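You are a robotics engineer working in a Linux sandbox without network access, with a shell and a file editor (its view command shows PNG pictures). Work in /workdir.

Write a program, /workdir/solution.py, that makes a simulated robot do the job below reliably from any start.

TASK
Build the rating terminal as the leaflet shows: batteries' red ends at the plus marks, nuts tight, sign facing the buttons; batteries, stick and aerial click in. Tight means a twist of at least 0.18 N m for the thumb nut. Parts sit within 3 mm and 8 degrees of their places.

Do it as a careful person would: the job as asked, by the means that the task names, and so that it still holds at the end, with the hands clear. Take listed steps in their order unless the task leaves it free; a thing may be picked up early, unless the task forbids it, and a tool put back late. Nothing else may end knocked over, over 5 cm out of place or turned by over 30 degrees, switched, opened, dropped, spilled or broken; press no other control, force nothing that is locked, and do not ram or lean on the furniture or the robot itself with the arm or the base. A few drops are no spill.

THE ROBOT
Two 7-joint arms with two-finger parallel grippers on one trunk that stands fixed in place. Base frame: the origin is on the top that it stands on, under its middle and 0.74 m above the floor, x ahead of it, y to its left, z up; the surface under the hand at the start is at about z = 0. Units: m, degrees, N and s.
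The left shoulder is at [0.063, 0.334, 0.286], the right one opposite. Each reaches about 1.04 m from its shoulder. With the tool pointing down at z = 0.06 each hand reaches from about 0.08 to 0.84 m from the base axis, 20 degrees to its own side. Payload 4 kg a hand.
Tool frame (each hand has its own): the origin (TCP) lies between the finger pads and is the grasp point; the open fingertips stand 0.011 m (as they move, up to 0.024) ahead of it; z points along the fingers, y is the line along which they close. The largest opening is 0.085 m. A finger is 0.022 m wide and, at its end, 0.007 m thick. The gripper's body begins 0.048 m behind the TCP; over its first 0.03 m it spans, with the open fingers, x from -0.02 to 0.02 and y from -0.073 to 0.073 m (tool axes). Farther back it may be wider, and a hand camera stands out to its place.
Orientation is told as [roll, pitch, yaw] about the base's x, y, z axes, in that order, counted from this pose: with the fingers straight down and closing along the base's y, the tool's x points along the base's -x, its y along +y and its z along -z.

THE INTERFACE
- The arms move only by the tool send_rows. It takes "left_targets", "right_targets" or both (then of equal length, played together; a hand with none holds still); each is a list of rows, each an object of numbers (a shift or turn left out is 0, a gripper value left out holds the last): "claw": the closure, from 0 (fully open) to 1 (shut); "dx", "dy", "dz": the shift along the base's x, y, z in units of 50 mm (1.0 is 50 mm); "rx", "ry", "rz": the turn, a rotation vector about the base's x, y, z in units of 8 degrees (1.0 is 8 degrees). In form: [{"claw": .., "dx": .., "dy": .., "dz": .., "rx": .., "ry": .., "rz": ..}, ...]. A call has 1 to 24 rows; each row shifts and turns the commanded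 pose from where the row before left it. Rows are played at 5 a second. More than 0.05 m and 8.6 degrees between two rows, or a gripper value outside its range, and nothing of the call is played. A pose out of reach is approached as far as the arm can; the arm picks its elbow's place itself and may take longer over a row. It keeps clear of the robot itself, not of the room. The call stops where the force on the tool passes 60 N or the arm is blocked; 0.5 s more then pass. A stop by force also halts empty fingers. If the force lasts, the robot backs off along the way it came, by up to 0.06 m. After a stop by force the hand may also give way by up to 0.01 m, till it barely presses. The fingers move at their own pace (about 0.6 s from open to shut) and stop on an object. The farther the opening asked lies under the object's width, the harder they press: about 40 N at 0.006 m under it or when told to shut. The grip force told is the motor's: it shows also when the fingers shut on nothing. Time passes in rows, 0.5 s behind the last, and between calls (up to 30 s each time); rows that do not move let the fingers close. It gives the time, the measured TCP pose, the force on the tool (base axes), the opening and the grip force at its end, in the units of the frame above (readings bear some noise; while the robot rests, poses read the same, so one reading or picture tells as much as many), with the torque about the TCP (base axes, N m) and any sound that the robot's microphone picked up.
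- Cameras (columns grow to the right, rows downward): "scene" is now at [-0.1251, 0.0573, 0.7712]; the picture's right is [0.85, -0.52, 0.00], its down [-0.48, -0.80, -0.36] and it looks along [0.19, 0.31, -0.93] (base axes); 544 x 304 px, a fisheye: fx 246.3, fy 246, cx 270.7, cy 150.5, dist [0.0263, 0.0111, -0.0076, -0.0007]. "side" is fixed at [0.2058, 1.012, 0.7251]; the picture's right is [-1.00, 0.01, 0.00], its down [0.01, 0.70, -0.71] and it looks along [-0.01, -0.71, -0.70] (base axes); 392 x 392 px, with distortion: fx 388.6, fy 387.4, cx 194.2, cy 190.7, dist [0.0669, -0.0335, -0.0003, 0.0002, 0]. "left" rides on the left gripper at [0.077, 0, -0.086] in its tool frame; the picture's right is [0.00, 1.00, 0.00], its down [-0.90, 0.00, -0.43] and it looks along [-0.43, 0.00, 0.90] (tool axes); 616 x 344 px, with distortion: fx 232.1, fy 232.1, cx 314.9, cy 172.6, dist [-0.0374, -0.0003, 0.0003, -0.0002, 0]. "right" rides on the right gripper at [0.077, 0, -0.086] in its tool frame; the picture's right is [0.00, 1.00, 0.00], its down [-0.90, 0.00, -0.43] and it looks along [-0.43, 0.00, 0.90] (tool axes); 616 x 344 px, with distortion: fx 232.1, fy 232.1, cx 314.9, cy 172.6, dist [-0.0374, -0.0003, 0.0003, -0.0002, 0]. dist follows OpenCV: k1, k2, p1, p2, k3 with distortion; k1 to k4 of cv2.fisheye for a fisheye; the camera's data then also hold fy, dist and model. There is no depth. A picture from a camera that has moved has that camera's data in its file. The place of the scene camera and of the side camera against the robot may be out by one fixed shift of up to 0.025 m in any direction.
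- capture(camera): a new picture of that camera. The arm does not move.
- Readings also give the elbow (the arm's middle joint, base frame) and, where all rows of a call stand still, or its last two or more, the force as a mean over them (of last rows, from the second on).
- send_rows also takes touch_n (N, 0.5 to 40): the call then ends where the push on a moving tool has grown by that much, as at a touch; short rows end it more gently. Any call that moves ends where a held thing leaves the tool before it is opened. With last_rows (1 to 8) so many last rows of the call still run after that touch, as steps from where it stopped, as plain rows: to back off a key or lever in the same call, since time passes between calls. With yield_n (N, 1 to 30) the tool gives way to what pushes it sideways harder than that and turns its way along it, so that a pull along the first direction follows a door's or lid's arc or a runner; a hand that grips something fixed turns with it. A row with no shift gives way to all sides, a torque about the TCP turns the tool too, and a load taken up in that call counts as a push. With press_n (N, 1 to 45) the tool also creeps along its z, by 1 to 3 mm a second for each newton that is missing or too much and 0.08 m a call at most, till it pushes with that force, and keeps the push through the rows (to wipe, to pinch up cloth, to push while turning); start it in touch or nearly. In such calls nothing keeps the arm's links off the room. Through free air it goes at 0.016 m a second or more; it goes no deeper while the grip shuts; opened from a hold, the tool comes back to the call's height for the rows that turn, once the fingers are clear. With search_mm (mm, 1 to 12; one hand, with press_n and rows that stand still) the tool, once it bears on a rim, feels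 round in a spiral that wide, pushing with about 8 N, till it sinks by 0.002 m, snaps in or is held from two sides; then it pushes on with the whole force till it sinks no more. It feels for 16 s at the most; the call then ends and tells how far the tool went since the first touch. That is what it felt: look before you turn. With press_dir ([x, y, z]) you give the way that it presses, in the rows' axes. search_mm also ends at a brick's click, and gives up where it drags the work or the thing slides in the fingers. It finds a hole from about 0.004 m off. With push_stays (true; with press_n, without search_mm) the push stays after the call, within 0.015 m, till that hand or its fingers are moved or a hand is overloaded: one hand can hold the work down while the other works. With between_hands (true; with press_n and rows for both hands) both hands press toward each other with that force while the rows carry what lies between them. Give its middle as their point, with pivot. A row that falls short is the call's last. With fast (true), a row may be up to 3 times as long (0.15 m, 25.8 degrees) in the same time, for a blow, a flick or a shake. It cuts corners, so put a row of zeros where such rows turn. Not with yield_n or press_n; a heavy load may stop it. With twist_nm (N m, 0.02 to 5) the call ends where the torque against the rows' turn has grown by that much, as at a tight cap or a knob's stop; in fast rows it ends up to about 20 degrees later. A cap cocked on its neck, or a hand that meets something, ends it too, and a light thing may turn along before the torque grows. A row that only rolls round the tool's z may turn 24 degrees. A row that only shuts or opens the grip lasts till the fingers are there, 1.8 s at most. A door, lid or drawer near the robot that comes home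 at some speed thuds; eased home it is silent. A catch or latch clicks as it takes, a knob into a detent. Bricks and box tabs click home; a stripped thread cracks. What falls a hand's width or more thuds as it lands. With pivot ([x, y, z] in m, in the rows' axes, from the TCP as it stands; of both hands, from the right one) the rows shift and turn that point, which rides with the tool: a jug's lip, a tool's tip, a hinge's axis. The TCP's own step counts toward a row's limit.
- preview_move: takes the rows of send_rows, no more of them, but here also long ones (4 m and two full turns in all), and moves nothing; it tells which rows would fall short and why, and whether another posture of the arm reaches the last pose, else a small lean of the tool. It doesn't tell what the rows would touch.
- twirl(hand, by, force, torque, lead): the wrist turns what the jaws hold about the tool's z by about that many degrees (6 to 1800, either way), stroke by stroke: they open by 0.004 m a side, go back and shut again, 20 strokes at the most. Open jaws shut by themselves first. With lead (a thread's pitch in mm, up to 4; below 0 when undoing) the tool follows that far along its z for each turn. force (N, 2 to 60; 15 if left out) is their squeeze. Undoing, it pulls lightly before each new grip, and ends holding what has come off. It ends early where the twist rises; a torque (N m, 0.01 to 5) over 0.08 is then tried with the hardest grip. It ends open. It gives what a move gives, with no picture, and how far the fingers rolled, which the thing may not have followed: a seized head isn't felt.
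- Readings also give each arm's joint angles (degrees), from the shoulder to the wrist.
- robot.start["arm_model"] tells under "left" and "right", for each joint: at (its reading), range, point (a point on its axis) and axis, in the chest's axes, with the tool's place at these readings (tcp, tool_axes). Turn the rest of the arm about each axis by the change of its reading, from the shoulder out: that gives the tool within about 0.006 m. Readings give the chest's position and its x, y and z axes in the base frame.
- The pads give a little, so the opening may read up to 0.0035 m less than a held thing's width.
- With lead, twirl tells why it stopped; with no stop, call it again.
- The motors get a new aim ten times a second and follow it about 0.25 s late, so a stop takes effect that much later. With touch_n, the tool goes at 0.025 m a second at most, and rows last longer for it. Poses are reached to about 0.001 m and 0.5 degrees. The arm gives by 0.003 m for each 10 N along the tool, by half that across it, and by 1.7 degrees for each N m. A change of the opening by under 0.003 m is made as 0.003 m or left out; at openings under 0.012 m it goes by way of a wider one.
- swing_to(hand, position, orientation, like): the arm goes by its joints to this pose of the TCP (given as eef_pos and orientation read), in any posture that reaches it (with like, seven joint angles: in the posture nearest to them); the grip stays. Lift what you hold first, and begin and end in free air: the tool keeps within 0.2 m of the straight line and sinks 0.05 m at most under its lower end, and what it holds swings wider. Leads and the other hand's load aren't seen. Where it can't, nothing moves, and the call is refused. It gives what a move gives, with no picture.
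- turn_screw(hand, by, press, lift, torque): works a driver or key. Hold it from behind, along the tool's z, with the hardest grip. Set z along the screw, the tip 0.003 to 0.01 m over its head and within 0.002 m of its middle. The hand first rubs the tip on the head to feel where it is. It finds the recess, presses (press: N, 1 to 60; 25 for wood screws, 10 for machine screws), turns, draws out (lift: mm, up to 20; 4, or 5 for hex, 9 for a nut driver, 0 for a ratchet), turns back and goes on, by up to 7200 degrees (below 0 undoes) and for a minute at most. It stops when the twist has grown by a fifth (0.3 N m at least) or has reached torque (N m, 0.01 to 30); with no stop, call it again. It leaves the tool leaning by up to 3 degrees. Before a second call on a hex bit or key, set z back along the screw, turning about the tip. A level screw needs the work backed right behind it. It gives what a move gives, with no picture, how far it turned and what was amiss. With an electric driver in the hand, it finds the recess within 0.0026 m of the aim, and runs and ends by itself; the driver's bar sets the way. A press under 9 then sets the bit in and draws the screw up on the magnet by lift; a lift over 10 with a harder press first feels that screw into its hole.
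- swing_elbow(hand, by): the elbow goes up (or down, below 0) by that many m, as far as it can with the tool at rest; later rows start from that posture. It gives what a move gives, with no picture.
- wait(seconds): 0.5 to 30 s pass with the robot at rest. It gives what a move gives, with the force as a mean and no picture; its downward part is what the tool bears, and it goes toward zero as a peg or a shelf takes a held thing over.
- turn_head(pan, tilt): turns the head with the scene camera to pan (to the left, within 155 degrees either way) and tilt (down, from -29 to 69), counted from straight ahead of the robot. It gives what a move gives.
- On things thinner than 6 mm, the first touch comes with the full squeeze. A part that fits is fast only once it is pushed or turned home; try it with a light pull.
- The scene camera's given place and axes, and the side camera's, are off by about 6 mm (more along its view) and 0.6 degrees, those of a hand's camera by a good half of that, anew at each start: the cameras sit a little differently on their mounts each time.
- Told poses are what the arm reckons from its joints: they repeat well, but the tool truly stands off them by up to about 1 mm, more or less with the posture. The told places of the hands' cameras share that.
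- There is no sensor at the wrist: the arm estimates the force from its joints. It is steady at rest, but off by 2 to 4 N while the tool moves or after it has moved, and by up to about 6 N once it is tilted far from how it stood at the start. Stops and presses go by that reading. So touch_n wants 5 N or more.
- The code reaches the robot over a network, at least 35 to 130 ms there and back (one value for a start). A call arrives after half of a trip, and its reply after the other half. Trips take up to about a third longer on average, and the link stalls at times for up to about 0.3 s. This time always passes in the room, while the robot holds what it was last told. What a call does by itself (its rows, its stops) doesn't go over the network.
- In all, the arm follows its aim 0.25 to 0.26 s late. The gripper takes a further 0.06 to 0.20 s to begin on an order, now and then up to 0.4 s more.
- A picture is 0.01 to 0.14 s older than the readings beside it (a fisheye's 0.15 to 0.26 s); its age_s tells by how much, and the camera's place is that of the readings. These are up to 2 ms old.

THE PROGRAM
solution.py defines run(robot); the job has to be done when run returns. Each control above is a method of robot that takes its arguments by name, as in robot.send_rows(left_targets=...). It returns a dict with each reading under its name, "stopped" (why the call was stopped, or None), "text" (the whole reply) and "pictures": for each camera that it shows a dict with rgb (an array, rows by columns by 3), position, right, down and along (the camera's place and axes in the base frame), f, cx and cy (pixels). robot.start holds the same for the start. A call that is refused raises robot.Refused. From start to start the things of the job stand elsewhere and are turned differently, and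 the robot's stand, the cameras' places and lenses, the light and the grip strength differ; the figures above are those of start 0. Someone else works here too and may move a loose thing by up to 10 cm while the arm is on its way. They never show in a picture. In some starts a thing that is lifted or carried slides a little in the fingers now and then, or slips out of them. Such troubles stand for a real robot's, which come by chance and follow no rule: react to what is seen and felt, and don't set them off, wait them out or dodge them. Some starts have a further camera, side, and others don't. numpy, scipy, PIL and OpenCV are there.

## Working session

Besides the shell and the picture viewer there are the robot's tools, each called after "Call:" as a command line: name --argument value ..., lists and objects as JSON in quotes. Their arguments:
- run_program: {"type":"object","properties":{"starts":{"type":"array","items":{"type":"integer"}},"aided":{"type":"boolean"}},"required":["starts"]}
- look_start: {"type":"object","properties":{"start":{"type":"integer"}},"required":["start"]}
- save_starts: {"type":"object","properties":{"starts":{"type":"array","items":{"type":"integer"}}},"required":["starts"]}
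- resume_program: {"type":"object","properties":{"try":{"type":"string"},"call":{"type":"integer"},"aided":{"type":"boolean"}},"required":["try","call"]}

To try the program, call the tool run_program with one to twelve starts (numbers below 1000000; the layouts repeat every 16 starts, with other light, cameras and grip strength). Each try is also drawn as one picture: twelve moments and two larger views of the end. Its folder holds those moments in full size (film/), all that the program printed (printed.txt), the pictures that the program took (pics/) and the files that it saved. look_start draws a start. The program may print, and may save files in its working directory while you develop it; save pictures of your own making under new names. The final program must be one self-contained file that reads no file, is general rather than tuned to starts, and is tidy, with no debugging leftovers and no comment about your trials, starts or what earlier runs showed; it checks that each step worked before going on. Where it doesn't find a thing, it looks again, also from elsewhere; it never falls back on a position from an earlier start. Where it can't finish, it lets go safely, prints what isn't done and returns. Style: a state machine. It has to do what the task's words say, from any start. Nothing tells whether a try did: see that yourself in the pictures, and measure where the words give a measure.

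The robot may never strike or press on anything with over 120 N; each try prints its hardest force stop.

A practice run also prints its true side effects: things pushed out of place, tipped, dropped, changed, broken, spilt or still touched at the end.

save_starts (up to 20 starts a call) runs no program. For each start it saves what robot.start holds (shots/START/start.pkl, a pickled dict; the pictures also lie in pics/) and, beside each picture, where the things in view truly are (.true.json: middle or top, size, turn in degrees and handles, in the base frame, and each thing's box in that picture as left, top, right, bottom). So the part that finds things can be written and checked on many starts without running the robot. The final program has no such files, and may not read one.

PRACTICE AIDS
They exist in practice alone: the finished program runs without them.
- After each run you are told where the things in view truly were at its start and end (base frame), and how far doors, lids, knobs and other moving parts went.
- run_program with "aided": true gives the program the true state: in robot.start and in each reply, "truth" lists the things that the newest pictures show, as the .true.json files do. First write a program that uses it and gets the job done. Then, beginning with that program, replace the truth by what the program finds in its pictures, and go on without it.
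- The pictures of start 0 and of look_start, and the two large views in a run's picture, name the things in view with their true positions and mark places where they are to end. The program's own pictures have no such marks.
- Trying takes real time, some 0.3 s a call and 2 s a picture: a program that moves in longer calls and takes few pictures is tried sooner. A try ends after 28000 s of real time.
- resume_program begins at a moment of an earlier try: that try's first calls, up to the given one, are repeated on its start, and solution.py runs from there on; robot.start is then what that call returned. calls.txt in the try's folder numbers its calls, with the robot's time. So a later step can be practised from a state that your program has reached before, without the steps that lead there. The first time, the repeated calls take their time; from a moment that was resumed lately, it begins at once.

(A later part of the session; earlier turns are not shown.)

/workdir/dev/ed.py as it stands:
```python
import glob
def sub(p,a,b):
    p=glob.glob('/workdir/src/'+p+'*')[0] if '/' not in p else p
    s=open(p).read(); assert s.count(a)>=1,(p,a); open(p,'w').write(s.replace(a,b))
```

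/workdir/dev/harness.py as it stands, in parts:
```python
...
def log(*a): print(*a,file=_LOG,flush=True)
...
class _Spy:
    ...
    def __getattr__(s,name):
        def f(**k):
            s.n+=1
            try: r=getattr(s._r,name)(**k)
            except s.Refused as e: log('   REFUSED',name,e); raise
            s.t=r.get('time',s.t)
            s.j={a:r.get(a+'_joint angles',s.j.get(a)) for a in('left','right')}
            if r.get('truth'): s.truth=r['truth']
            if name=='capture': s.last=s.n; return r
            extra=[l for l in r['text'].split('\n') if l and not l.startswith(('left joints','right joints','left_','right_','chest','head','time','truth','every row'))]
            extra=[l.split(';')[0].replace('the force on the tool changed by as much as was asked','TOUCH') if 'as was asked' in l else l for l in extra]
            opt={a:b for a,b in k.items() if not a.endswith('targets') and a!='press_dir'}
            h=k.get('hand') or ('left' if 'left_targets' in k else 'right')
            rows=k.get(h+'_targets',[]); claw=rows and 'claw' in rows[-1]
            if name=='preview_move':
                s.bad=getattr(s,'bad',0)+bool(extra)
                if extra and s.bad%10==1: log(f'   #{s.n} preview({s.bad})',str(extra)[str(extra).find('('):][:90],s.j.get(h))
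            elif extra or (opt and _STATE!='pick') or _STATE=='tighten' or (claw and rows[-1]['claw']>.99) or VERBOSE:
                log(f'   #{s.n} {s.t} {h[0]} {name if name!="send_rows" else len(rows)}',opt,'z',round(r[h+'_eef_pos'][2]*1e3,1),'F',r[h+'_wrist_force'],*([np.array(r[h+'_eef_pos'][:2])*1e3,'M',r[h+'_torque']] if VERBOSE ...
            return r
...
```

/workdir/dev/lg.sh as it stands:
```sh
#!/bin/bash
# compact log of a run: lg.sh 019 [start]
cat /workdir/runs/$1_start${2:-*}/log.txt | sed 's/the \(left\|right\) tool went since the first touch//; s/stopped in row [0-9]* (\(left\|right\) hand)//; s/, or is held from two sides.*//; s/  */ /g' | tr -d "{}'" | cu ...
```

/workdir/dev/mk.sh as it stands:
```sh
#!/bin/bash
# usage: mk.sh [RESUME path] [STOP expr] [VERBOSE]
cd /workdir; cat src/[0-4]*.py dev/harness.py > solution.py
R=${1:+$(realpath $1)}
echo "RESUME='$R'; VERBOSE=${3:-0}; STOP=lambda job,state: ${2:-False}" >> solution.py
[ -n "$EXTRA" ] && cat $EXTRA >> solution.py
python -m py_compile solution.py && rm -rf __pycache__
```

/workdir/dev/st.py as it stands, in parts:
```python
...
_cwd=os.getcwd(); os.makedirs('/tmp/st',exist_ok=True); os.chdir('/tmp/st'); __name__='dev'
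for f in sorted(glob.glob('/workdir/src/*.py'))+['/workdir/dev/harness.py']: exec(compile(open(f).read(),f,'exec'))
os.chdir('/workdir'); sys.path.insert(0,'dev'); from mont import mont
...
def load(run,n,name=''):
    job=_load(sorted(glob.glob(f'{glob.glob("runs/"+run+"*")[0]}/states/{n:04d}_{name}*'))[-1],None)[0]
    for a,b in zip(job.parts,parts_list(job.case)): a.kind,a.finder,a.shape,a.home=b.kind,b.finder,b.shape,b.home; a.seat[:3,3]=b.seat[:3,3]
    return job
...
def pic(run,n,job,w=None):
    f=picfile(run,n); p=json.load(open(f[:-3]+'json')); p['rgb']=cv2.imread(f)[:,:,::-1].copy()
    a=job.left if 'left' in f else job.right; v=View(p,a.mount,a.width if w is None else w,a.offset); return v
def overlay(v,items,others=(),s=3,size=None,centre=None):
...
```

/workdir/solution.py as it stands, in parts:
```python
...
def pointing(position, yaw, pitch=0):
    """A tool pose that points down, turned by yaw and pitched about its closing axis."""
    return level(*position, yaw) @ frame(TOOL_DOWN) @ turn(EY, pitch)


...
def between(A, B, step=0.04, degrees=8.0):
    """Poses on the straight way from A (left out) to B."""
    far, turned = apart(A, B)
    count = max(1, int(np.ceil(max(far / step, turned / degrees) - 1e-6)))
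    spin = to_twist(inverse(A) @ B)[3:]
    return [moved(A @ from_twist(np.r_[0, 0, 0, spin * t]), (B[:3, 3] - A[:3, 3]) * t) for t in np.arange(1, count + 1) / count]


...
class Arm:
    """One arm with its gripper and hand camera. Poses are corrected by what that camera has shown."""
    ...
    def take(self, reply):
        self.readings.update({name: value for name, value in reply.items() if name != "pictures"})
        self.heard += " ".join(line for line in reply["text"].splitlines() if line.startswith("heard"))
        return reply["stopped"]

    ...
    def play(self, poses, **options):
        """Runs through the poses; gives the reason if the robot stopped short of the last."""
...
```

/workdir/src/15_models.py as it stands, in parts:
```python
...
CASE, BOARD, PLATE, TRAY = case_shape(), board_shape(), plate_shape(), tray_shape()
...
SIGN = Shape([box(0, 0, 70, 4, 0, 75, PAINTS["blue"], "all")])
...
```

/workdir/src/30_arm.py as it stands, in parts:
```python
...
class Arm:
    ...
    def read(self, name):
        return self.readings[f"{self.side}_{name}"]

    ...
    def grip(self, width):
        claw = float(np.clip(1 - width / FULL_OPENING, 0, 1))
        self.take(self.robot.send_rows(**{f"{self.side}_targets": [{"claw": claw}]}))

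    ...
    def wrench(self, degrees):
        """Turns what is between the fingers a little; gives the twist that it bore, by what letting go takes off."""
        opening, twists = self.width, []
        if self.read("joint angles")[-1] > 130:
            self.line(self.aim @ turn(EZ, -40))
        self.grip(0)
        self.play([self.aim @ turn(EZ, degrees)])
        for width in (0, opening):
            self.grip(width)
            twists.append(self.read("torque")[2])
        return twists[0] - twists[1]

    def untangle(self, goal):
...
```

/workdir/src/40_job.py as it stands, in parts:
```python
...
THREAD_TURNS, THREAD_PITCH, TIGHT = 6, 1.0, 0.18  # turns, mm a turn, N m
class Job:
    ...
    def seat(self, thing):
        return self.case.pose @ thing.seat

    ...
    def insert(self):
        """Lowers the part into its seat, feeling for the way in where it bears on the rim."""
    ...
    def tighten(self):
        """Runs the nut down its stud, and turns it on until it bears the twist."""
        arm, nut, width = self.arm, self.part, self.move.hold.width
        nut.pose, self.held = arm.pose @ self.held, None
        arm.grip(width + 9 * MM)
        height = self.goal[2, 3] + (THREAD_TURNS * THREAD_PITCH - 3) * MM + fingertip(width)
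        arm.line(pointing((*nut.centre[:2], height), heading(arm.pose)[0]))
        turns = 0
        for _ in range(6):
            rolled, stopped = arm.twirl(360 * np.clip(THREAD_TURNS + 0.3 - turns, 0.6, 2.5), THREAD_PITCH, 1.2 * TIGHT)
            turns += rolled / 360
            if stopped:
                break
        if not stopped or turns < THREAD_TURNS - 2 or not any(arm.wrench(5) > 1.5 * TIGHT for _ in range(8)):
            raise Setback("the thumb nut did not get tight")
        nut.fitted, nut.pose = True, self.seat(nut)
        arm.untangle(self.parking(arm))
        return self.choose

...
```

Call:
resume_program --try "019_start0" --call 434 --aided true

```text
start 0: the program crashed; ended at 727 s after 26 calls; force stops 0; side effects: none; picture: runs/025_start0/film.png
truly, at the start (base frame, m): terminal case middle [0.303, 0.271, 0.022], turned -71.0 degrees; switch board middle [0.373, 0.579, 0.02], turned -92.0 degrees; face plate middle [0.183, 0.601, 0.024], turned -153.0 degrees; one-star button middle [0.114, -0.076, 0.015], turned -27.0 degrees; two-star button middle [0.145, 0.188, 0.015], turned 175.0 degrees; three-star button middle [0.215, -0.125, 0.02], turned -90.0 degrees; four-star button middle [0.087, 0.032, 0.015], turned 72.0 degrees; five-star button middle [0.215, -0.025, 0.02], turned -90.0 degrees; counter sign middle [0.38, -0.025, 0.05], turned -90.0 degrees; battery middle [0.138, 0.246, 0.007], turned -24.0 degrees; battery middle [0.397, 0.06, 0.019], turned 98.0 degrees; battery middle [0.194, -0.188, 0.007], turned -90.0 degrees; thumb nut middle [0.281, 0.02, 0.019], turned -9.0 degrees; thumb nut middle [0.296, -0.053, 0.019], turned -127.0 degrees; memory stick middle [0.37, 0.065, 0.025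], turned -90.0 degrees; aerial middle [0.37, -0.115, 0.052], turned -90.0 degrees
truly, at the end (base frame, m): terminal case middle [0.303, 0.272, 0.022], turned -71.0 degrees; switch board middle [0.271, 0.261, 0.018], turned -71.0 degrees; face plate middle [0.303, 0.272, 0.04], turned -71.0 degrees; one-star button middle [0.244, 0.34, 0.032], turned 74.0 degrees; two-star button middle [0.12, 0.157, 0.015], turned 172.0 degrees; three-star button middle [0.271, 0.261, 0.032], turned -41.0 degrees; four-star button middle [0.285, 0.221, 0.032], turned 153.0 degrees; five-star button middle [0.298, 0.181, 0.032], turned -69.0 degrees; counter sign middle [0.38, -0.025, 0.05], turned -90.0 degrees; thumb nut middle [0.281, 0.02, 0.019], turned -9.0 degrees; thumb nut middle [0.301, 0.39, 0.041], turned -139.0 degrees; memory stick middle [0.37, 0.065, 0.025], turned -90.0 degrees; aerial middle [0.37, -0.115, 0.052], turned -90.0 degrees; plate rest middle [0.288, 0.581, 0.007], turned -92.0 degrees; parts holder middle [0.295, -0.025, 0.015], turned -90.0 degrees; four-star tile middle [0.237, 0.972, 0.041], turned -90.0 degrees
Traceback (most recent call last):
  File "solution.py", line 1941, in run
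    f0=job.failed; state=job.step(state)
                         ~~~~~~~~^^^^^^^
  File "solution.py", line 1840, in step
    return state()
  File "solution.py", line 1674, in approach
    self.views = [self.look()] if self.go_to_any(asides) else []
                                  ~~~~~~~~~~~~~~^^^^^^^^
  File "solution.py", line 1512, in go_to_any
    self.go(pose)
    ~~~~~~~^^^^^^
  File "solution.py", line 1504, in go
    self.arm.travel(goal, self.bodies(*carried) + self.other(self.arm).bodies, load, onward)
    ~~~~~~~~~~~~~~~^^^^^^^^^^^^^^^^^^^^^^^^^^^^^^^^^^^^^^^^^^^^^^^^^^^^^^^^^^^^^^^^^^^^^^^^^
  File "solution.py", line 1196, in travel
    if self.can_follow(way + list(onward)):
       ~~~~~~~~~~~~~~~^^^^^^^^^^^^^^^^^^^^
  File "solution.py", line 1174, in can_follow
    return "every row is in reach" in self.robot.preview_move(**{f"{self.side}_targets": rows})["text"]
                                      ~~~~~~~~~~~~~~~~~~~~~~~^^^^^^^^^^^^^^^^^^^^^^^^^^^^^^^^^^
  File "solution.py", line 1883, in f
    s.bad=getattr(s,'bad',0)+bool(extra)
          ~~~~~~~~~~~~~~~~~~^~~~~~~~~~~~
TypeError: unsupported operand type(s) for +: 'function' and 'bool'
```

```bash
cd /workdir; W=170 dev/lg.sh 025 | head -110
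```

```text
[434 t=512.6] tighten short 1.4
 #435 513.7 l 1  z 62.3 F [-1.5, -1.1, 1.3] [300. 391.1] M [0.07, -0.32, 0.04] w 0.0348 0.0
 #436 514.5 l 1  z 65.2 F [-1.7, -1.6, -0.2] [300. 391.1] M [0.14, -0.39, 0.0] w 0.0348 0.1
 #437 515.4 l 1  z 69.0 F [-2.3, -0.3, -2.1] [301.5 391.4] M [0.03, -0.45, -0.06] w 0.0348 0.0
 #438 579.3 l twirl hand: left, by: 900.0, force: 25, torque: 0.216, lead: 1.0 z 65.8 F [-0.8, -1.1, 1.0] [300.8 390.1] M [0.09, -0.05, 0.1] w 0.036 0.1 fingers rolled: 9
 #439 639.1 l twirl hand: left, by: 900.0, force: 25, torque: 0.216, lead: 1.0 z 64.7 F [-2.1, -2.2, -0.6] [300.7 390.7] M [0.28, -0.47, 0.06] w 0.036 0.0 fingers rolled:
 #440 702.1 l twirl hand: left, by: 647.9999999999999, force: 25, torque: 0.216, lead: 1.0 z 63.5 F [0.0, -3.0, 0.1] [301.3 390.2] M [0.34, -0.02, 0.13] w 0.036 0.2 finge
 #441 703.2 l 1  z 63.5 F [0.4, -2.7, 0.2] [301.3 390.2] M [0.14, 0.0, 0.16] w 0.024 39.8
 #442 704.0 l 1  z 63.5 F [-1.3, -2.8, 0.9] [301.3 390.3] M [0.11, -0.23, 0.43] w 0.024 39.2
 #443 704.9 l 1  z 63.5 F [-2.1, -2.7, 0.0] [301.3 390.3] M [0.32, -0.51, 0.12] w 0.024 40.1
 #444 705.9 l 1  z 63.5 F [-1.1, -2.6, 0.4] [301.3 390.3] M [0.32, -0.26, 0.08] w 0.036 0.0
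 #445 707.0 l 1  z 63.5 F [-1.1, -2.4, 2.7] [301.3 390.3] M [0.28, -0.02, -0.02] w 0.024 39.7
 #446 707.8 l 1  z 63.5 F [-1.0, -1.3, 1.2] [301.2 390.2] M [0.01, -0.01, 0.51] w 0.024 39.5
 #447 708.7 l 1  z 63.5 F [-0.4, -1.5, 1.9] [301.2 390.2] M [0.0, 0.12, 0.27] w 0.024 39.9
 #448 709.7 l 1  z 63.5 F [-1.2, -1.1, 1.3] [301.3 390.2] M [-0.04, -0.15, 0.05] w 0.036 0.0
 #449 710.8 l 1  z 63.4 F [-1.9, -1.3, 1.3] [301.2 390.2] M [-0.08, -0.42, 0.12] w 0.024 40.3
 #450 711.6 l 1  z 63.4 F [-0.7, -1.2, 4.3] [301.2 390.2] M [0.12, 0.03, 0.76] w 0.024 40.1
 #451 712.5 l 1  z 63.4 F [0.5, -0.9, 2.9] [301.2 390.2] M [0.13, 0.31, 0.44] w 0.024 39.5
 #452 713.5 l 1  z 63.4 F [-0.4, -1.0, 2.5] [301.1 390.1] M [0.16, -0.12, 0.24] w 0.036 0.0
 #453 714.8 l 1  z 63.5 F [-1.2, -0.6, 2.3] [301.1 390.2] M [0.12, -0.32, 0.32] w 0.0245 39.9
 #454 715.6 l 1  z 63.5 F [-0.9, -1.8, 5.0] [301.1 390.3] M [0.12, 0.28, 0.61] w 0.0245 40.3
 #455 716.5 l 1  z 63.5 F [-0.6, -0.7, 3.7] [301.1 390.3] M [0.15, 0.24, 0.5] w 0.0245 39.6
 #456 717.5 l 1  z 63.5 F [-1.2, -0.8, 2.5] [301.1 390.3] M [-0.02, -0.13, 0.12] w 0.0365 0.2
 #457 719.7 l 8  z 281.3 F [-0.3, 0.0, -0.3] [301.1 389.7] M [-0.06, 0.03, -0.01] w 0.0365 0.0
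 #458 725.2 l swing_to hand: left, position: [0.24, 0.66, 0.33], orientation: [0.0, 0.0, -120.00000000024006], like: [0, 10, 0, 100, 0, 70, 0] z 329.8 F [-0.8, 0.1, -0.6]
[458 t=725.2] approach thumb nut 
```

```bash
cd /workdir && cat > /tmp/e.py <<'E'
import sys; sys.path.insert(0,'dev')
from ed import sub
sub('/workdir/dev/harness.py',"s.bad=getattr(s,'bad',0)+bool(extra)","s.bad+=bool(extra)")
sub('/workdir/dev/harness.py',"s.j={};","s.j={}; s.bad=0;")
sub('/workdir/dev/harness.py',"elif extra or (opt and _STATE!='pick') or _STATE=='tighten'","elif name=='twirl': log(f'   #{s.n} twirl',round(k['by']),'z',r[h+'_eef_pos'][2],*extra,s.j[h])\n            elif _STATE=='tighten' and not extra: print(round(r[h+'_torque'][2],2),end=' ',file=_LOG)\n            elif extra or (opt and _STATE!='pick')")
sub('/workdir/dev/harness.py',"if VERBOSE or _STATE=='tighten' else","if VERBOSE else")
sub('30','''        for width in (0, opening):
            self.grip(width)
            twists.append(self.read("torque")[2])
        return twists[0] - twists[1]
''','''        for width in (0, opening):
            twists.append(self.read("torque")[2])
            self.grip(width)
        return np.mean(twists) - self.read("torque")[2]
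''')
sub('40','1.2 * TIGHT','1.4 * TIGHT'); sub('40','1.5 * TIGHT','1.7 * TIGHT')
E
python /tmp/e.py; ls runs/025_start0/states; dev/mk.sh runs/025_start0/states/0458_choose.pkl
```

```text
0434_tighten.pkl
0458_choose.pkl
```

Call:
resume_program --try "025_start0" --call 458 --aided true

```text
start 0: the program ran to its end; ended at 1248 s after 322 calls; force stops 0; side effects: none; picture: runs/026_start0/film.png
truly, at the start (base frame, m): terminal case middle [0.303, 0.271, 0.022], turned -71.0 degrees; switch board middle [0.373, 0.579, 0.02], turned -92.0 degrees; face plate middle [0.183, 0.601, 0.024], turned -153.0 degrees; one-star button middle [0.114, -0.076, 0.015], turned -27.0 degrees; two-star button middle [0.145, 0.188, 0.015], turned 175.0 degrees; three-star button middle [0.215, -0.125, 0.02], turned -90.0 degrees; four-star button middle [0.087, 0.032, 0.015], turned 72.0 degrees; five-star button middle [0.215, -0.025, 0.02], turned -90.0 degrees; counter sign middle [0.38, -0.025, 0.05], turned -90.0 degrees; battery middle [0.138, 0.246, 0.007], turned -24.0 degrees; battery middle [0.397, 0.06, 0.019], turned 98.0 degrees; battery middle [0.194, -0.188, 0.007], turned -90.0 degrees; thumb nut middle [0.281, 0.02, 0.019], turned -9.0 degrees; thumb nut middle [0.296, -0.053, 0.019], turned -127.0 degrees; memory stick middle [0.37, 0.065, 0.025], turned -90.0 degrees; aerial middle [0.37, -0.115, 0.052], turned -90.0 degrees
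truly, at the end (base frame, m): terminal case middle [0.303, 0.272, 0.022], turned -71.0 degrees; switch board middle [0.272, 0.261, 0.018], turned -71.0 degrees; face plate middle [0.303, 0.273, 0.04], turned -71.0 degrees; one-star button middle [0.244, 0.34, 0.032], turned 74.0 degrees; two-star button middle [0.12, 0.157, 0.015], turned 172.0 degrees; three-star button middle [0.271, 0.261, 0.032], turned -41.0 degrees; four-star button middle [0.285, 0.221, 0.032], turned 153.0 degrees; five-star button middle [0.299, 0.182, 0.032], turned -69.0 degrees; counter sign middle [0.349, 0.288, 0.073], turned -71.0 degrees; thumb nut middle [0.374, 0.177, 0.041], turned 6.0 degrees; thumb nut middle [0.301, 0.39, 0.041], turned -139.0 degrees; memory stick middle [0.325, 0.351, 0.06], turned -72.0 degrees; aerial middle [0.369, 0.224, 0.078], turned -57.0 degrees; plate rest middle [0.288, 0.581, 0.007], turned -92.0 degrees; parts holder middle [0.295, -0.025, 0.015], turned -90.0 degrees; four-star tile middle [0.237, 0.972, 0.041], turned -90.0 degrees
Not done: sign (stopped in row 6 (right hand): the arm was blocked (upper arm on something outside); the commanded pose is now the measured one).
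fitted 14 time 1248.1
```

```bash
cd /workdir; W=170 dev/lg.sh 026 | head -120
```

```text
[458 t=725.2] approach thumb nut 
[465 t=733.1] pick [281.08 18.54 18.99] tip0 | thumb nut [-0.1 1.5 0. ] t3 
 move left seat cost 0.0 tilt 0,0 open 38,38 [ 0.36 26.47 0.16]
 #471 740.1 l 1  z 38.4 F [0.4, -0.2, -0.1] w 0.024 40.1
 fit#472 held q=0.76 d [-0.9 0. -0. ] [-0. -0.1 -0. ]
 fit#475 held q=0.45 d [-0.1 -0. 0. ] [ 0. -0.2 0. ]
 fit#478 held q=0.59 d [-1.1 0. -2.2] [-0. -0.5 -0. ]
 fit#478 guide q=0.87 d [-1. -0.2 0.2] [-0. 0. 0.1]
 fit#480 held q=0.60 d [1.3 0.1 2.6] [ 0.1 0.4 -0. ]
 fit#480 guide q=0.94 d [ 1.1 -0.5 -0. ] [-0. -0. -0.3]
[481 t=749.0] insert short 13.0
 #482 751.4 l 12 touch_n: 6 z 65.8 F [-1.3, -0.8, 0.0] w 0.024 40.3 : TOUCH
[482 t=751.4] tighten short 4.8
0.25 0.1 #485 twirl 900 z 0.0656 fingers rolled: 900.0 strokes: 6 [-10.6, 42.5, -54.5, 122.3, 54.0, 44.0, 126.2]
 #486 twirl 900 z 0.0634 fingers rolled: 760.0 strokes: 5 [-15.6, 48.1, -63.2, 122.8, 61.1, 49.5, 160.1]
 #487 twirl 608 z 0.0618 fingers rolled: 513.0 strokes: 5 stopped: the twist at the wrist rose to the torque asked for [-6.9, 39.1, -46.5, 122.8, 48.3, 37.8, 99.6]
0.03 0.37 0.21 0.12 0.12 0.42 0.17 0.17 0.33 0.46 0.26 0.11 0.37 0.27 0.3 0.03 0.18 0.69 0.51 0.03 -0.01 0.17 [509 t=962.8] approach memory stick 
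[516 t=970.7] pick [370.03 63.66 24.62] tip0 | memory stick [-0. 1.3 0.4] t0 
 move left seat cost 0.1 tilt 0,0 open 21,21 [ 0.29 22.75 -75.16]
 #522 977.4 l 1  z 47.7 F [-1.4, -1.2, 0.6] w 0.0091 40.0
 fit#523 held q=0.60 d [-1.2 -0.2 -0. ] [ 0.3 -0. -0.7]
 fit#526 held q=0.62 d [-0.1 0.2 0.4] [-0.3 -0. 0.4]
 fit#529 held q=0.74 d [-0.2 0.1 -0.2] [-0.2 0.1 0.1]
 fit#529 guide q=0.96 d [ 0.5 0.5 -0. ] [-0.1 -0.1 0.2]
 fit#531 held q=0.77 d [-0. -0.3 0.1] [ 0.3 0.2 -1.3]
 fit#531 guide q=0.97 d [-0. -0.1 -0.1] [-0. -0.1 0. ]
[532 t=986.2] insert short 12.4
 #533 987.9 l 11 touch_n: 6 z 90.2 F [-2.8, -0.5, 2.0] w 0.0089 40.1 : TOUCH
 #534 998.0 l 3 press_n: 10, search_mm: 4 z 88.9 F [-1.4, -1.0, 2.7] w 0.0089 40.1 : [-0.0004, 0.0015, -0.0016] : it sank and bears again
 #535 999.7 l 5 press_n: 25 z 84.0 F [-2.8, -1.8, 16.4] w 0.0089 39.7
 #536 1001.3 l 5 press_n: 36 z 82.4 F [-5.9, -2.2, 36.3] w 0.0089 40.1 heard: snap
[537 t=1002.2] release short -0.0
 fit#540 guide q=0.97 d [-0. 0.1 -0.1] [-0.1 -0. 0. ]
 fit#540 seat q=0.76 d [ 0.4 0.6 -0. ] [ 0.2 -0.9 0.9]
[540 t=1004.7] approach aerial 
[549 t=1016.0] pick [ 368.96 -114.69 51.32] tip0 | aerial [ 1. -0.3 0.7] t0 
 move right seat cost 0.0 tilt 0,0 open 25,25 [ 0.64 64.59 3.53]
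 #555 1022.7 r 1  z 48.9 F [1.1, 1.6, -0.2] w 0.0127 40.1
 fit#556 held q=0.93 d [-0.2 0. 0. ] [-0.3 0.1 -0. ]
 fit#559 held q=0.91 d [ 0. -0. 0.3] [ 0.1 0.3 -0. ]
 fit#562 held q=0.95 d [-0. -0. -0.1] [ 0.1 -0. 0. ]
 fit#562 guide q=0.91 d [-2.2 0.4 0. ] [-0.2 0. 0. ]
 fit#565 held q=0.95 d [0.1 0. 0.4] [-0. -0.6 0. ]
 fit#565 guide q=0.94 d [-0.1 0. -0. ] [-0. 0.1 -0.2]
 fit#567 held q=0.95 d [-0. -0. 0.] [ 0. -0.6 0. ]
 fit#567 guide q=0.93 d [ 0.6 0.4 -0.1] [0. 0.1 0. ]
[568 t=1033.7] insert short 10.6
 #569 1036.5 r 10 touch_n: 6 z 76.0 F [1.4, 0.6, 0.6] w 0.0127 39.7 : TOUCH
 #570 1038.1 r 5 press_n: 25 z 75.5 F [-4.1, -9.2, 25.1] w 0.0127 40.2
 #571 1039.8 r 5 press_n: 36 z 73.3 F [-5.8, -12.5, 34.1] w 0.0127 40.2 heard: snap
[575 t=1043.2] release short -2.0
 fit#578 guide q=0.96 d [-0.5 0.1 -0. ] [-0.1 0.1 0.1]
 fit#578 seat q=0.95 d [-0. -0.4 -0.5] [-0.1 0.3 -0. ]
[578 t=1046.3] approach sign 
[587 t=1060.8] pick [379.66 -26.08 49.27] tip0 | counter sign [0.3 1.1 0.7] t0 
 move left seat cost 0.1 tilt 0,0 open 16,16 [ 0.32 31.2 -62.3 ]
 #593 1067.3 l 1  z 87.0 F [-0.7, 0.2, 1.1] w 0.0041 36.0
 fit#594 held q=0.91 d [0.7 0.2 0. ] [-0.4 0.2 -0.1]
 fit#597 held q=0.91 d [-0.9 -0.1 0.1] [ 0.4 -0.6 -0.1]
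 fit#600 held q=0.79 d [-0.4 -0.1 -0.6] [ 0.1 -0.5 -0. ]
 fit#600 guide q=0.97 d [ 2.3 -1. -0.1] [-0. -0.1 0.1]
 fit#602 held q=0.96 d [-0.3 -0. -0.5] [0.3 2.2 0.2]
 fit#602 guide q=0.98 d [ 0. 0.1 -0. ] [ 0.1 -0. -0. ]
 fit#604 held q=0.95 d [-0.6 0. -0.1] [-0.3 -0.3 -0. ]
 fit#604 guide q=0.97 d [-0.3 -0.2 -0. ] [ 0.1 -0. 0. ]
[605 t=1079.1] insert short 18.2
 #606 1082.4 l 15 touch_n: 6 z 111.4 F [-1.0, -0.1, -0.4] w 0.0041 35.7 : TOUCH
[606 t=1082.4] release short 2.8
 fit#609 guide q=0.95 d [ 0.1 0. -0. ] [-0. 0. 0.]
 fit#609 seat q=0.80 d [1.7 0.8 0.4] [-0.9 3. 0.1]
 fit#615 guide q=0.89 d [-0.1 -0.2 -0.1] [-0. -0. -0.]
 fit#615 seat q=0.91 d [1.8 0.3 0.2] [-0.6 3. -0. ]
 !! SETBACK the sign is not in its place
[615 t=1091.3] recover 
[615 t=1091.3] approach sign 
[622 t=1098.8] seek sign 
 !! SETBACK the sign was not found
[628 t=1104.9] recover 
[628 t=1104.9] seek sign 
 !! SETBACK the sign was not found
[659 t=1136.7] recover 
[659 t=1136.7] seek sign 
 #673 1153.8 r 6  z 299.4 F [1.8, 1.0, 0.3] w 0.0852 0.0 the right upper arm leant on something, up to 27 N stops so far: 1 : the arm was blocked (upper arm on something 
 !! SETBACK : the arm was blocked (upper arm on something outside); the commanded pose is now the measured one
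[673 t=1153.8] recover 
[673 t=1153.8] seek sign 
 #674 1154.7 r 1  z 299.6 F [1.9, 0.8, 0.1] w 0.0852 0.1 the right upper arm leant on something, up to 11 N stops so far: 1
 #676 1157.7 r 7  z 301.6 F [0.5, 1.1, 1.2] w 0.0852 0.0 the right upper arm leant on something, up to 5 N stops so far: 1
 #679 1159.9 r 5  z 301.3 F [0.6, -0.6, -1.1] w 0.0852 0.1 stops so far: 1
 #682 1162.7 r 5  z 300.4 F [-0.6, 0.2, 0.0] w 0.0852 0.0 stops so far: 1
 #685 1164.4 r 4  z 301.0 F [2.0, 0.2, 1.2] w 0.0852 0.0 the right upper arm leant on something, up to 35 N stops so far: 2 : the arm was blocked (upper arm on something 
 !! SETBACK : the arm was blocked (upper arm on something outside); the commanded pose is now the measured one
[685 t=1164.4] recover 
[685 t=1164.4] seek sign 
 #686 1165.2 r 1  z 301.0 F [2.4, 0.6, 1.3] w 0.0852 0.1 the right upper arm leant on something, up to 13 N stops so far: 2
 #688 1169.0 r 8  z 300.2 F [2.4, 0.8, -0.5] w 0.0852 0.1 the right upper arm leant on something, up to 6 N stops so far: 2
 #691 1171.7 r 5  z 300.2 F [0.2, 2.1, -1.2] w 0.0852 0.2 stops so far: 2
 #694 1173.6 r 5  z 300.7 F [-0.4, 0.9, -0.4] w 0.0852 0.1 stops so far: 2
 #697 1175.8 r 6  z 299.8 F [0.7, -0.8, -0.1] w 0.0852 0.1 the right upper arm leant on something, up to 10 N stops so far: 2
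 #700 1177.8 r 5  z 330.1 F [0.0, -0.5, -2.5] w 0.0852 0.2 the right upper arm leant on something, up to 29 N stops so far: 2
 #701 1179.4 l 1  z 331.6 F [-0.7, -2.2, 0.6] w 0.0852 0.2 stops so far: 2
 #703 1182.2 l 10  z 302.2 F [-1.6, -1.0, 0.3] w 0.0852 0.1 stops so far: 2
 #706 1184.8 l 8  z 301.4 F [-3.1, -0.9, 0.2] w 0.0852 0.1 stops so far: 2
 #709 1186.8 l 4  z 299.5 F [-0.4, 0.5, -0.2] w 0.0852 0.0 stops so far: 2
 #712 1188.7 l 5  z 299.7 F [-0.8, -0.2, 0.4] w 0.0852 0.0 stops so far: 2
 !! SETBACK the sign was not found
[713 t=1188.7] recover 
[713 t=1188.7] seek sign 
 #715 1193.3 l 14  z 331.5 F [-1.8, -2.0, 1.6] w 0.0852 0.1 stops so far: 2
 #716 1194.2 r 1  z 330.1 F [0.1, -0.5, -2.3] w 0.0852 0.0 stops so far: 2
 #718 1197.4 r 9  z 300.8 F [0.4, -1.0, 0.8] w 0.0852 0.0 stops so far: 2
 #721 1199.9 r 8  z 299.9 F [1.4, 0.2, -1.3] w 0.0852 0.1 stops so far: 2
 #724 1202.0 r 5  z 301.0 F [-0.3, -0.8, 0.1] w 0.0852 0.1 stops so far: 2
 #727 1204.3 r 4  z 302.1 F [2.3, -1.1, 0.3] w 0.0852 0.0 the right upper arm leant on something, up to 35 N stops so far: 3 : the arm was blocked (upper arm on something
 !! SETBACK : the arm was blocked (upper arm on something outside); the commanded pose is now the measured one
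[727 t=1204.3] recover 
[727 t=1204.3] seek sign 
 #728 1205.2 r 1  z 302.0 F [2.3, -0.9, 0.4] w 0.0852 0.0 stops so far: 3
 #730 1207.4 r 7  z 300.5 F [-0.3, 0.8, 1.2] w 0.0852 0.0 stops so far: 3
 #733 1209.2 r 4  z 301.4 F [1.2, 0.7, -1.5] w 0.0852 0.0 stops so far: 3
```

View /workdir/runs/026_start0/film.png

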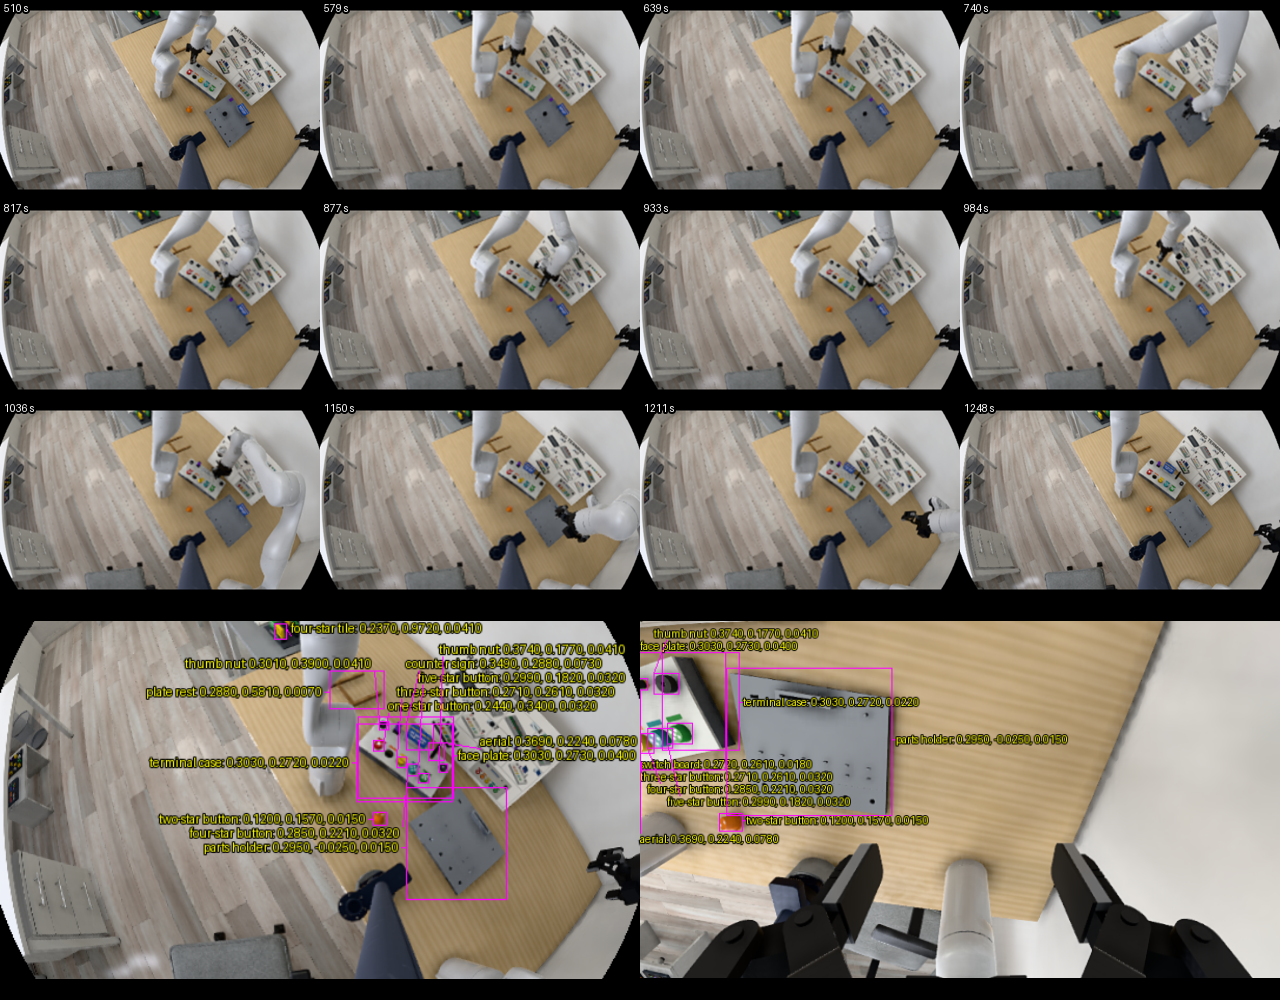

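```bash
cd /workdir && cat > /tmp/v.py <<'E'
exec(open('/workdir/dev/st.py').read())
job=load('026',606,'release')
ims=[]
for n in (604,609,612,615):
    try: v=pic('026',n,job,0.004 if n==604 else 0.016)
    except ValueError: continue
    ims.append(overlay(v,[(SIGN,job.seat(job.part)),(PLATE,job.parts[9].pose)],s=3,size=230))
cv2.imwrite('/tmp/o.png',np.vstack([np.hstack(ims[:2]),np.hstack((ims[2:]+ims)[:2])]))
E
python /tmp/v.py; grep -n "leant\|blocked" runs/026_start0/log.txt | head -2 | cut -c1-500; ls runs/026_start0/film
```

```text
83:   #673 1153.8 r 6 {} z 299.4 F [1.8, 1.0, 0.3] w 0.0852 0.0 the right upper arm leant on something, up to 27 N stops so far: 1 stopped in row 6 (right hand): the arm was blocked (upper arm on something outside); the commanded pose is now the measured one
84:  !! SETBACK stopped in row 6 (right hand): the arm was blocked (upper arm on something outside); the commanded pose is now the measured one
00_510s.png
01_579s.png
02_639s.png
03_740s.png
04_817s.png
05_877s.png
06_933s.png
07_984s.png
08_1036s.png
09_1150s.png
10_1211s.png
11_1248s.png
```

View /tmp/o.png

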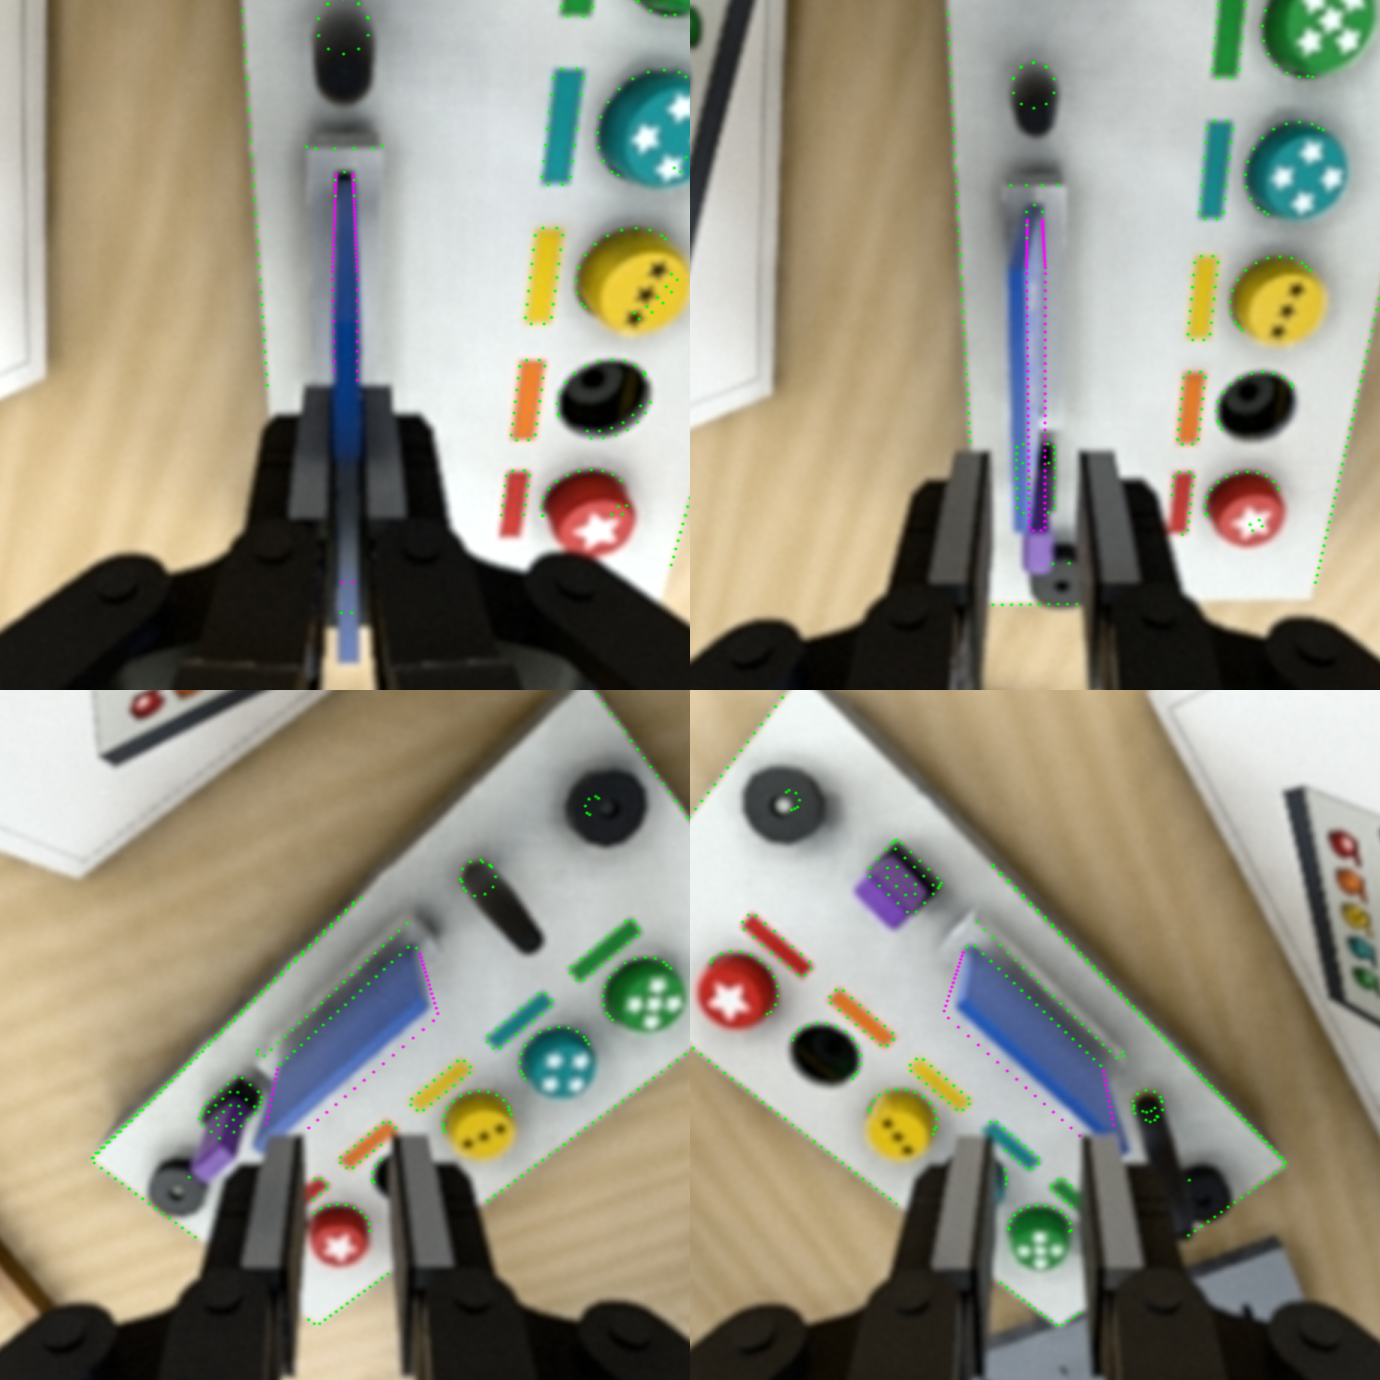

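```bash
cd /workdir && cat src/[0-3]*.py > solution.py && cat >> solution.py <<'E'
import pickle
def run(robot):
    R=dict(robot.start); data=[]
    a=Arm(robot,R,'left')
    def rec(tag): data.append((tag,a.aim.copy(),a.pose,list(a.read('joint angles')),list(a.read('elbow'))))
    def go(T,single,tag):
        W=between(a.aim,T,0.04,8)
        if single:
            for P in W: a.play([P]); rec(tag)
        else:
            a.play(W); rec(tag+'*')
    rec('start')
    go(pointing((0.36,0.45,0.3),90),1,'a'); go(pointing((0.36,0.45,0.3),180),1,'b')
    go(pointing((0.33,0.3,0.12),180),1,'c'); go(pointing((0.33,0.3,0.12),290),1,'d'); go(pointing((0.33,0.3,0.12),180),0,'e'); go(pointing((0.33,0.3,0.12),70),0,'f')
    go(pointing((0.3,0.0,0.15),120),1,'g')
    for k in range(3): a.play([a.aim]*5); rec('still')
    for k in range(3):
        for T in (pointing((0.33,0.45,0.3),200),pointing((0.33,0.24,0.3),150,12),pointing((0.2,0.14,0.15),90),pointing((0.4,0.1,0.15),220,-15)): go(T,0,'loop')
    a.take(robot.swing_elbow(hand='left',by=0.3)); a.aim=a.pose; rec('up')
    a.take(robot.swing_elbow(hand='left',by=-0.02)); a.aim=a.pose; rec('down')
    a.take(robot.swing_elbow(hand='left',by=-0.02)); a.aim=a.pose; rec('down')
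    go(pointing((0.4,0.2,0.15),220),1,'h')
    pickle.dump((data,robot.start['arm_model'],R['chest position']),open('ik.pkl','wb'))
E
```

```text
(no output)
```

Call:
run_program --starts '[0]' --aided true

```text
start 0: the program ran to its end; ended at 113 s after 95 calls; force stops 0; side effects: none; picture: runs/027_start0/film.png
truly, at the start (base frame, m): terminal case middle [0.303, 0.271, 0.022], turned -71.0 degrees; switch board middle [0.373, 0.579, 0.02], turned -92.0 degrees; face plate middle [0.183, 0.601, 0.024], turned -153.0 degrees; one-star button middle [0.114, -0.076, 0.015], turned -27.0 degrees; two-star button middle [0.145, 0.188, 0.015], turned 175.0 degrees; three-star button middle [0.215, -0.125, 0.02], turned -90.0 degrees; four-star button middle [0.087, 0.032, 0.015], turned 72.0 degrees; five-star button middle [0.215, -0.025, 0.02], turned -90.0 degrees; counter sign middle [0.38, -0.025, 0.05], turned -90.0 degrees; battery middle [0.138, 0.246, 0.007], turned -24.0 degrees; battery middle [0.397, 0.06, 0.019], turned 98.0 degrees; battery middle [0.194, -0.188, 0.007], turned -90.0 degrees; thumb nut middle [0.281, 0.02, 0.019], turned -9.0 degrees; thumb nut middle [0.296, -0.053, 0.019], turned -127.0 degrees; memory stick middle [0.37, 0.065, 0.025], turned -90.0 degrees; aerial middle [0.37, -0.115, 0.052], turned -90.0 degrees
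truly, at the end (base frame, m): terminal case middle [0.303, 0.271, 0.022], turned -71.0 degrees; switch board middle [0.373, 0.579, 0.02], turned -92.0 degrees; face plate middle [0.183, 0.601, 0.024], turned -153.0 degrees; one-star button middle [0.114, -0.076, 0.015], turned -27.0 degrees; two-star button middle [0.145, 0.188, 0.015], turned 175.0 degrees; three-star button middle [0.215, -0.125, 0.02], turned -90.0 degrees; four-star button middle [0.087, 0.032, 0.015], turned 72.0 degrees; five-star button middle [0.215, -0.025, 0.02], turned -90.0 degrees; counter sign middle [0.38, -0.025, 0.05], turned -90.0 degrees; battery middle [0.138, 0.246, 0.007], turned -24.0 degrees; battery middle [0.397, 0.06, 0.019], turned 98.0 degrees; battery middle [0.194, -0.188, 0.007], turned -90.0 degrees; thumb nut middle [0.281, 0.02, 0.019], turned -9.0 degrees; thumb nut middle [0.296, -0.053, 0.019], turned -127.0 degrees; memory stick middle [0.37, 0.065, 0.025], turned -90.0 degrees; aerial middle [0.37, -0.115, 0.052], turned -90.0 degrees
```

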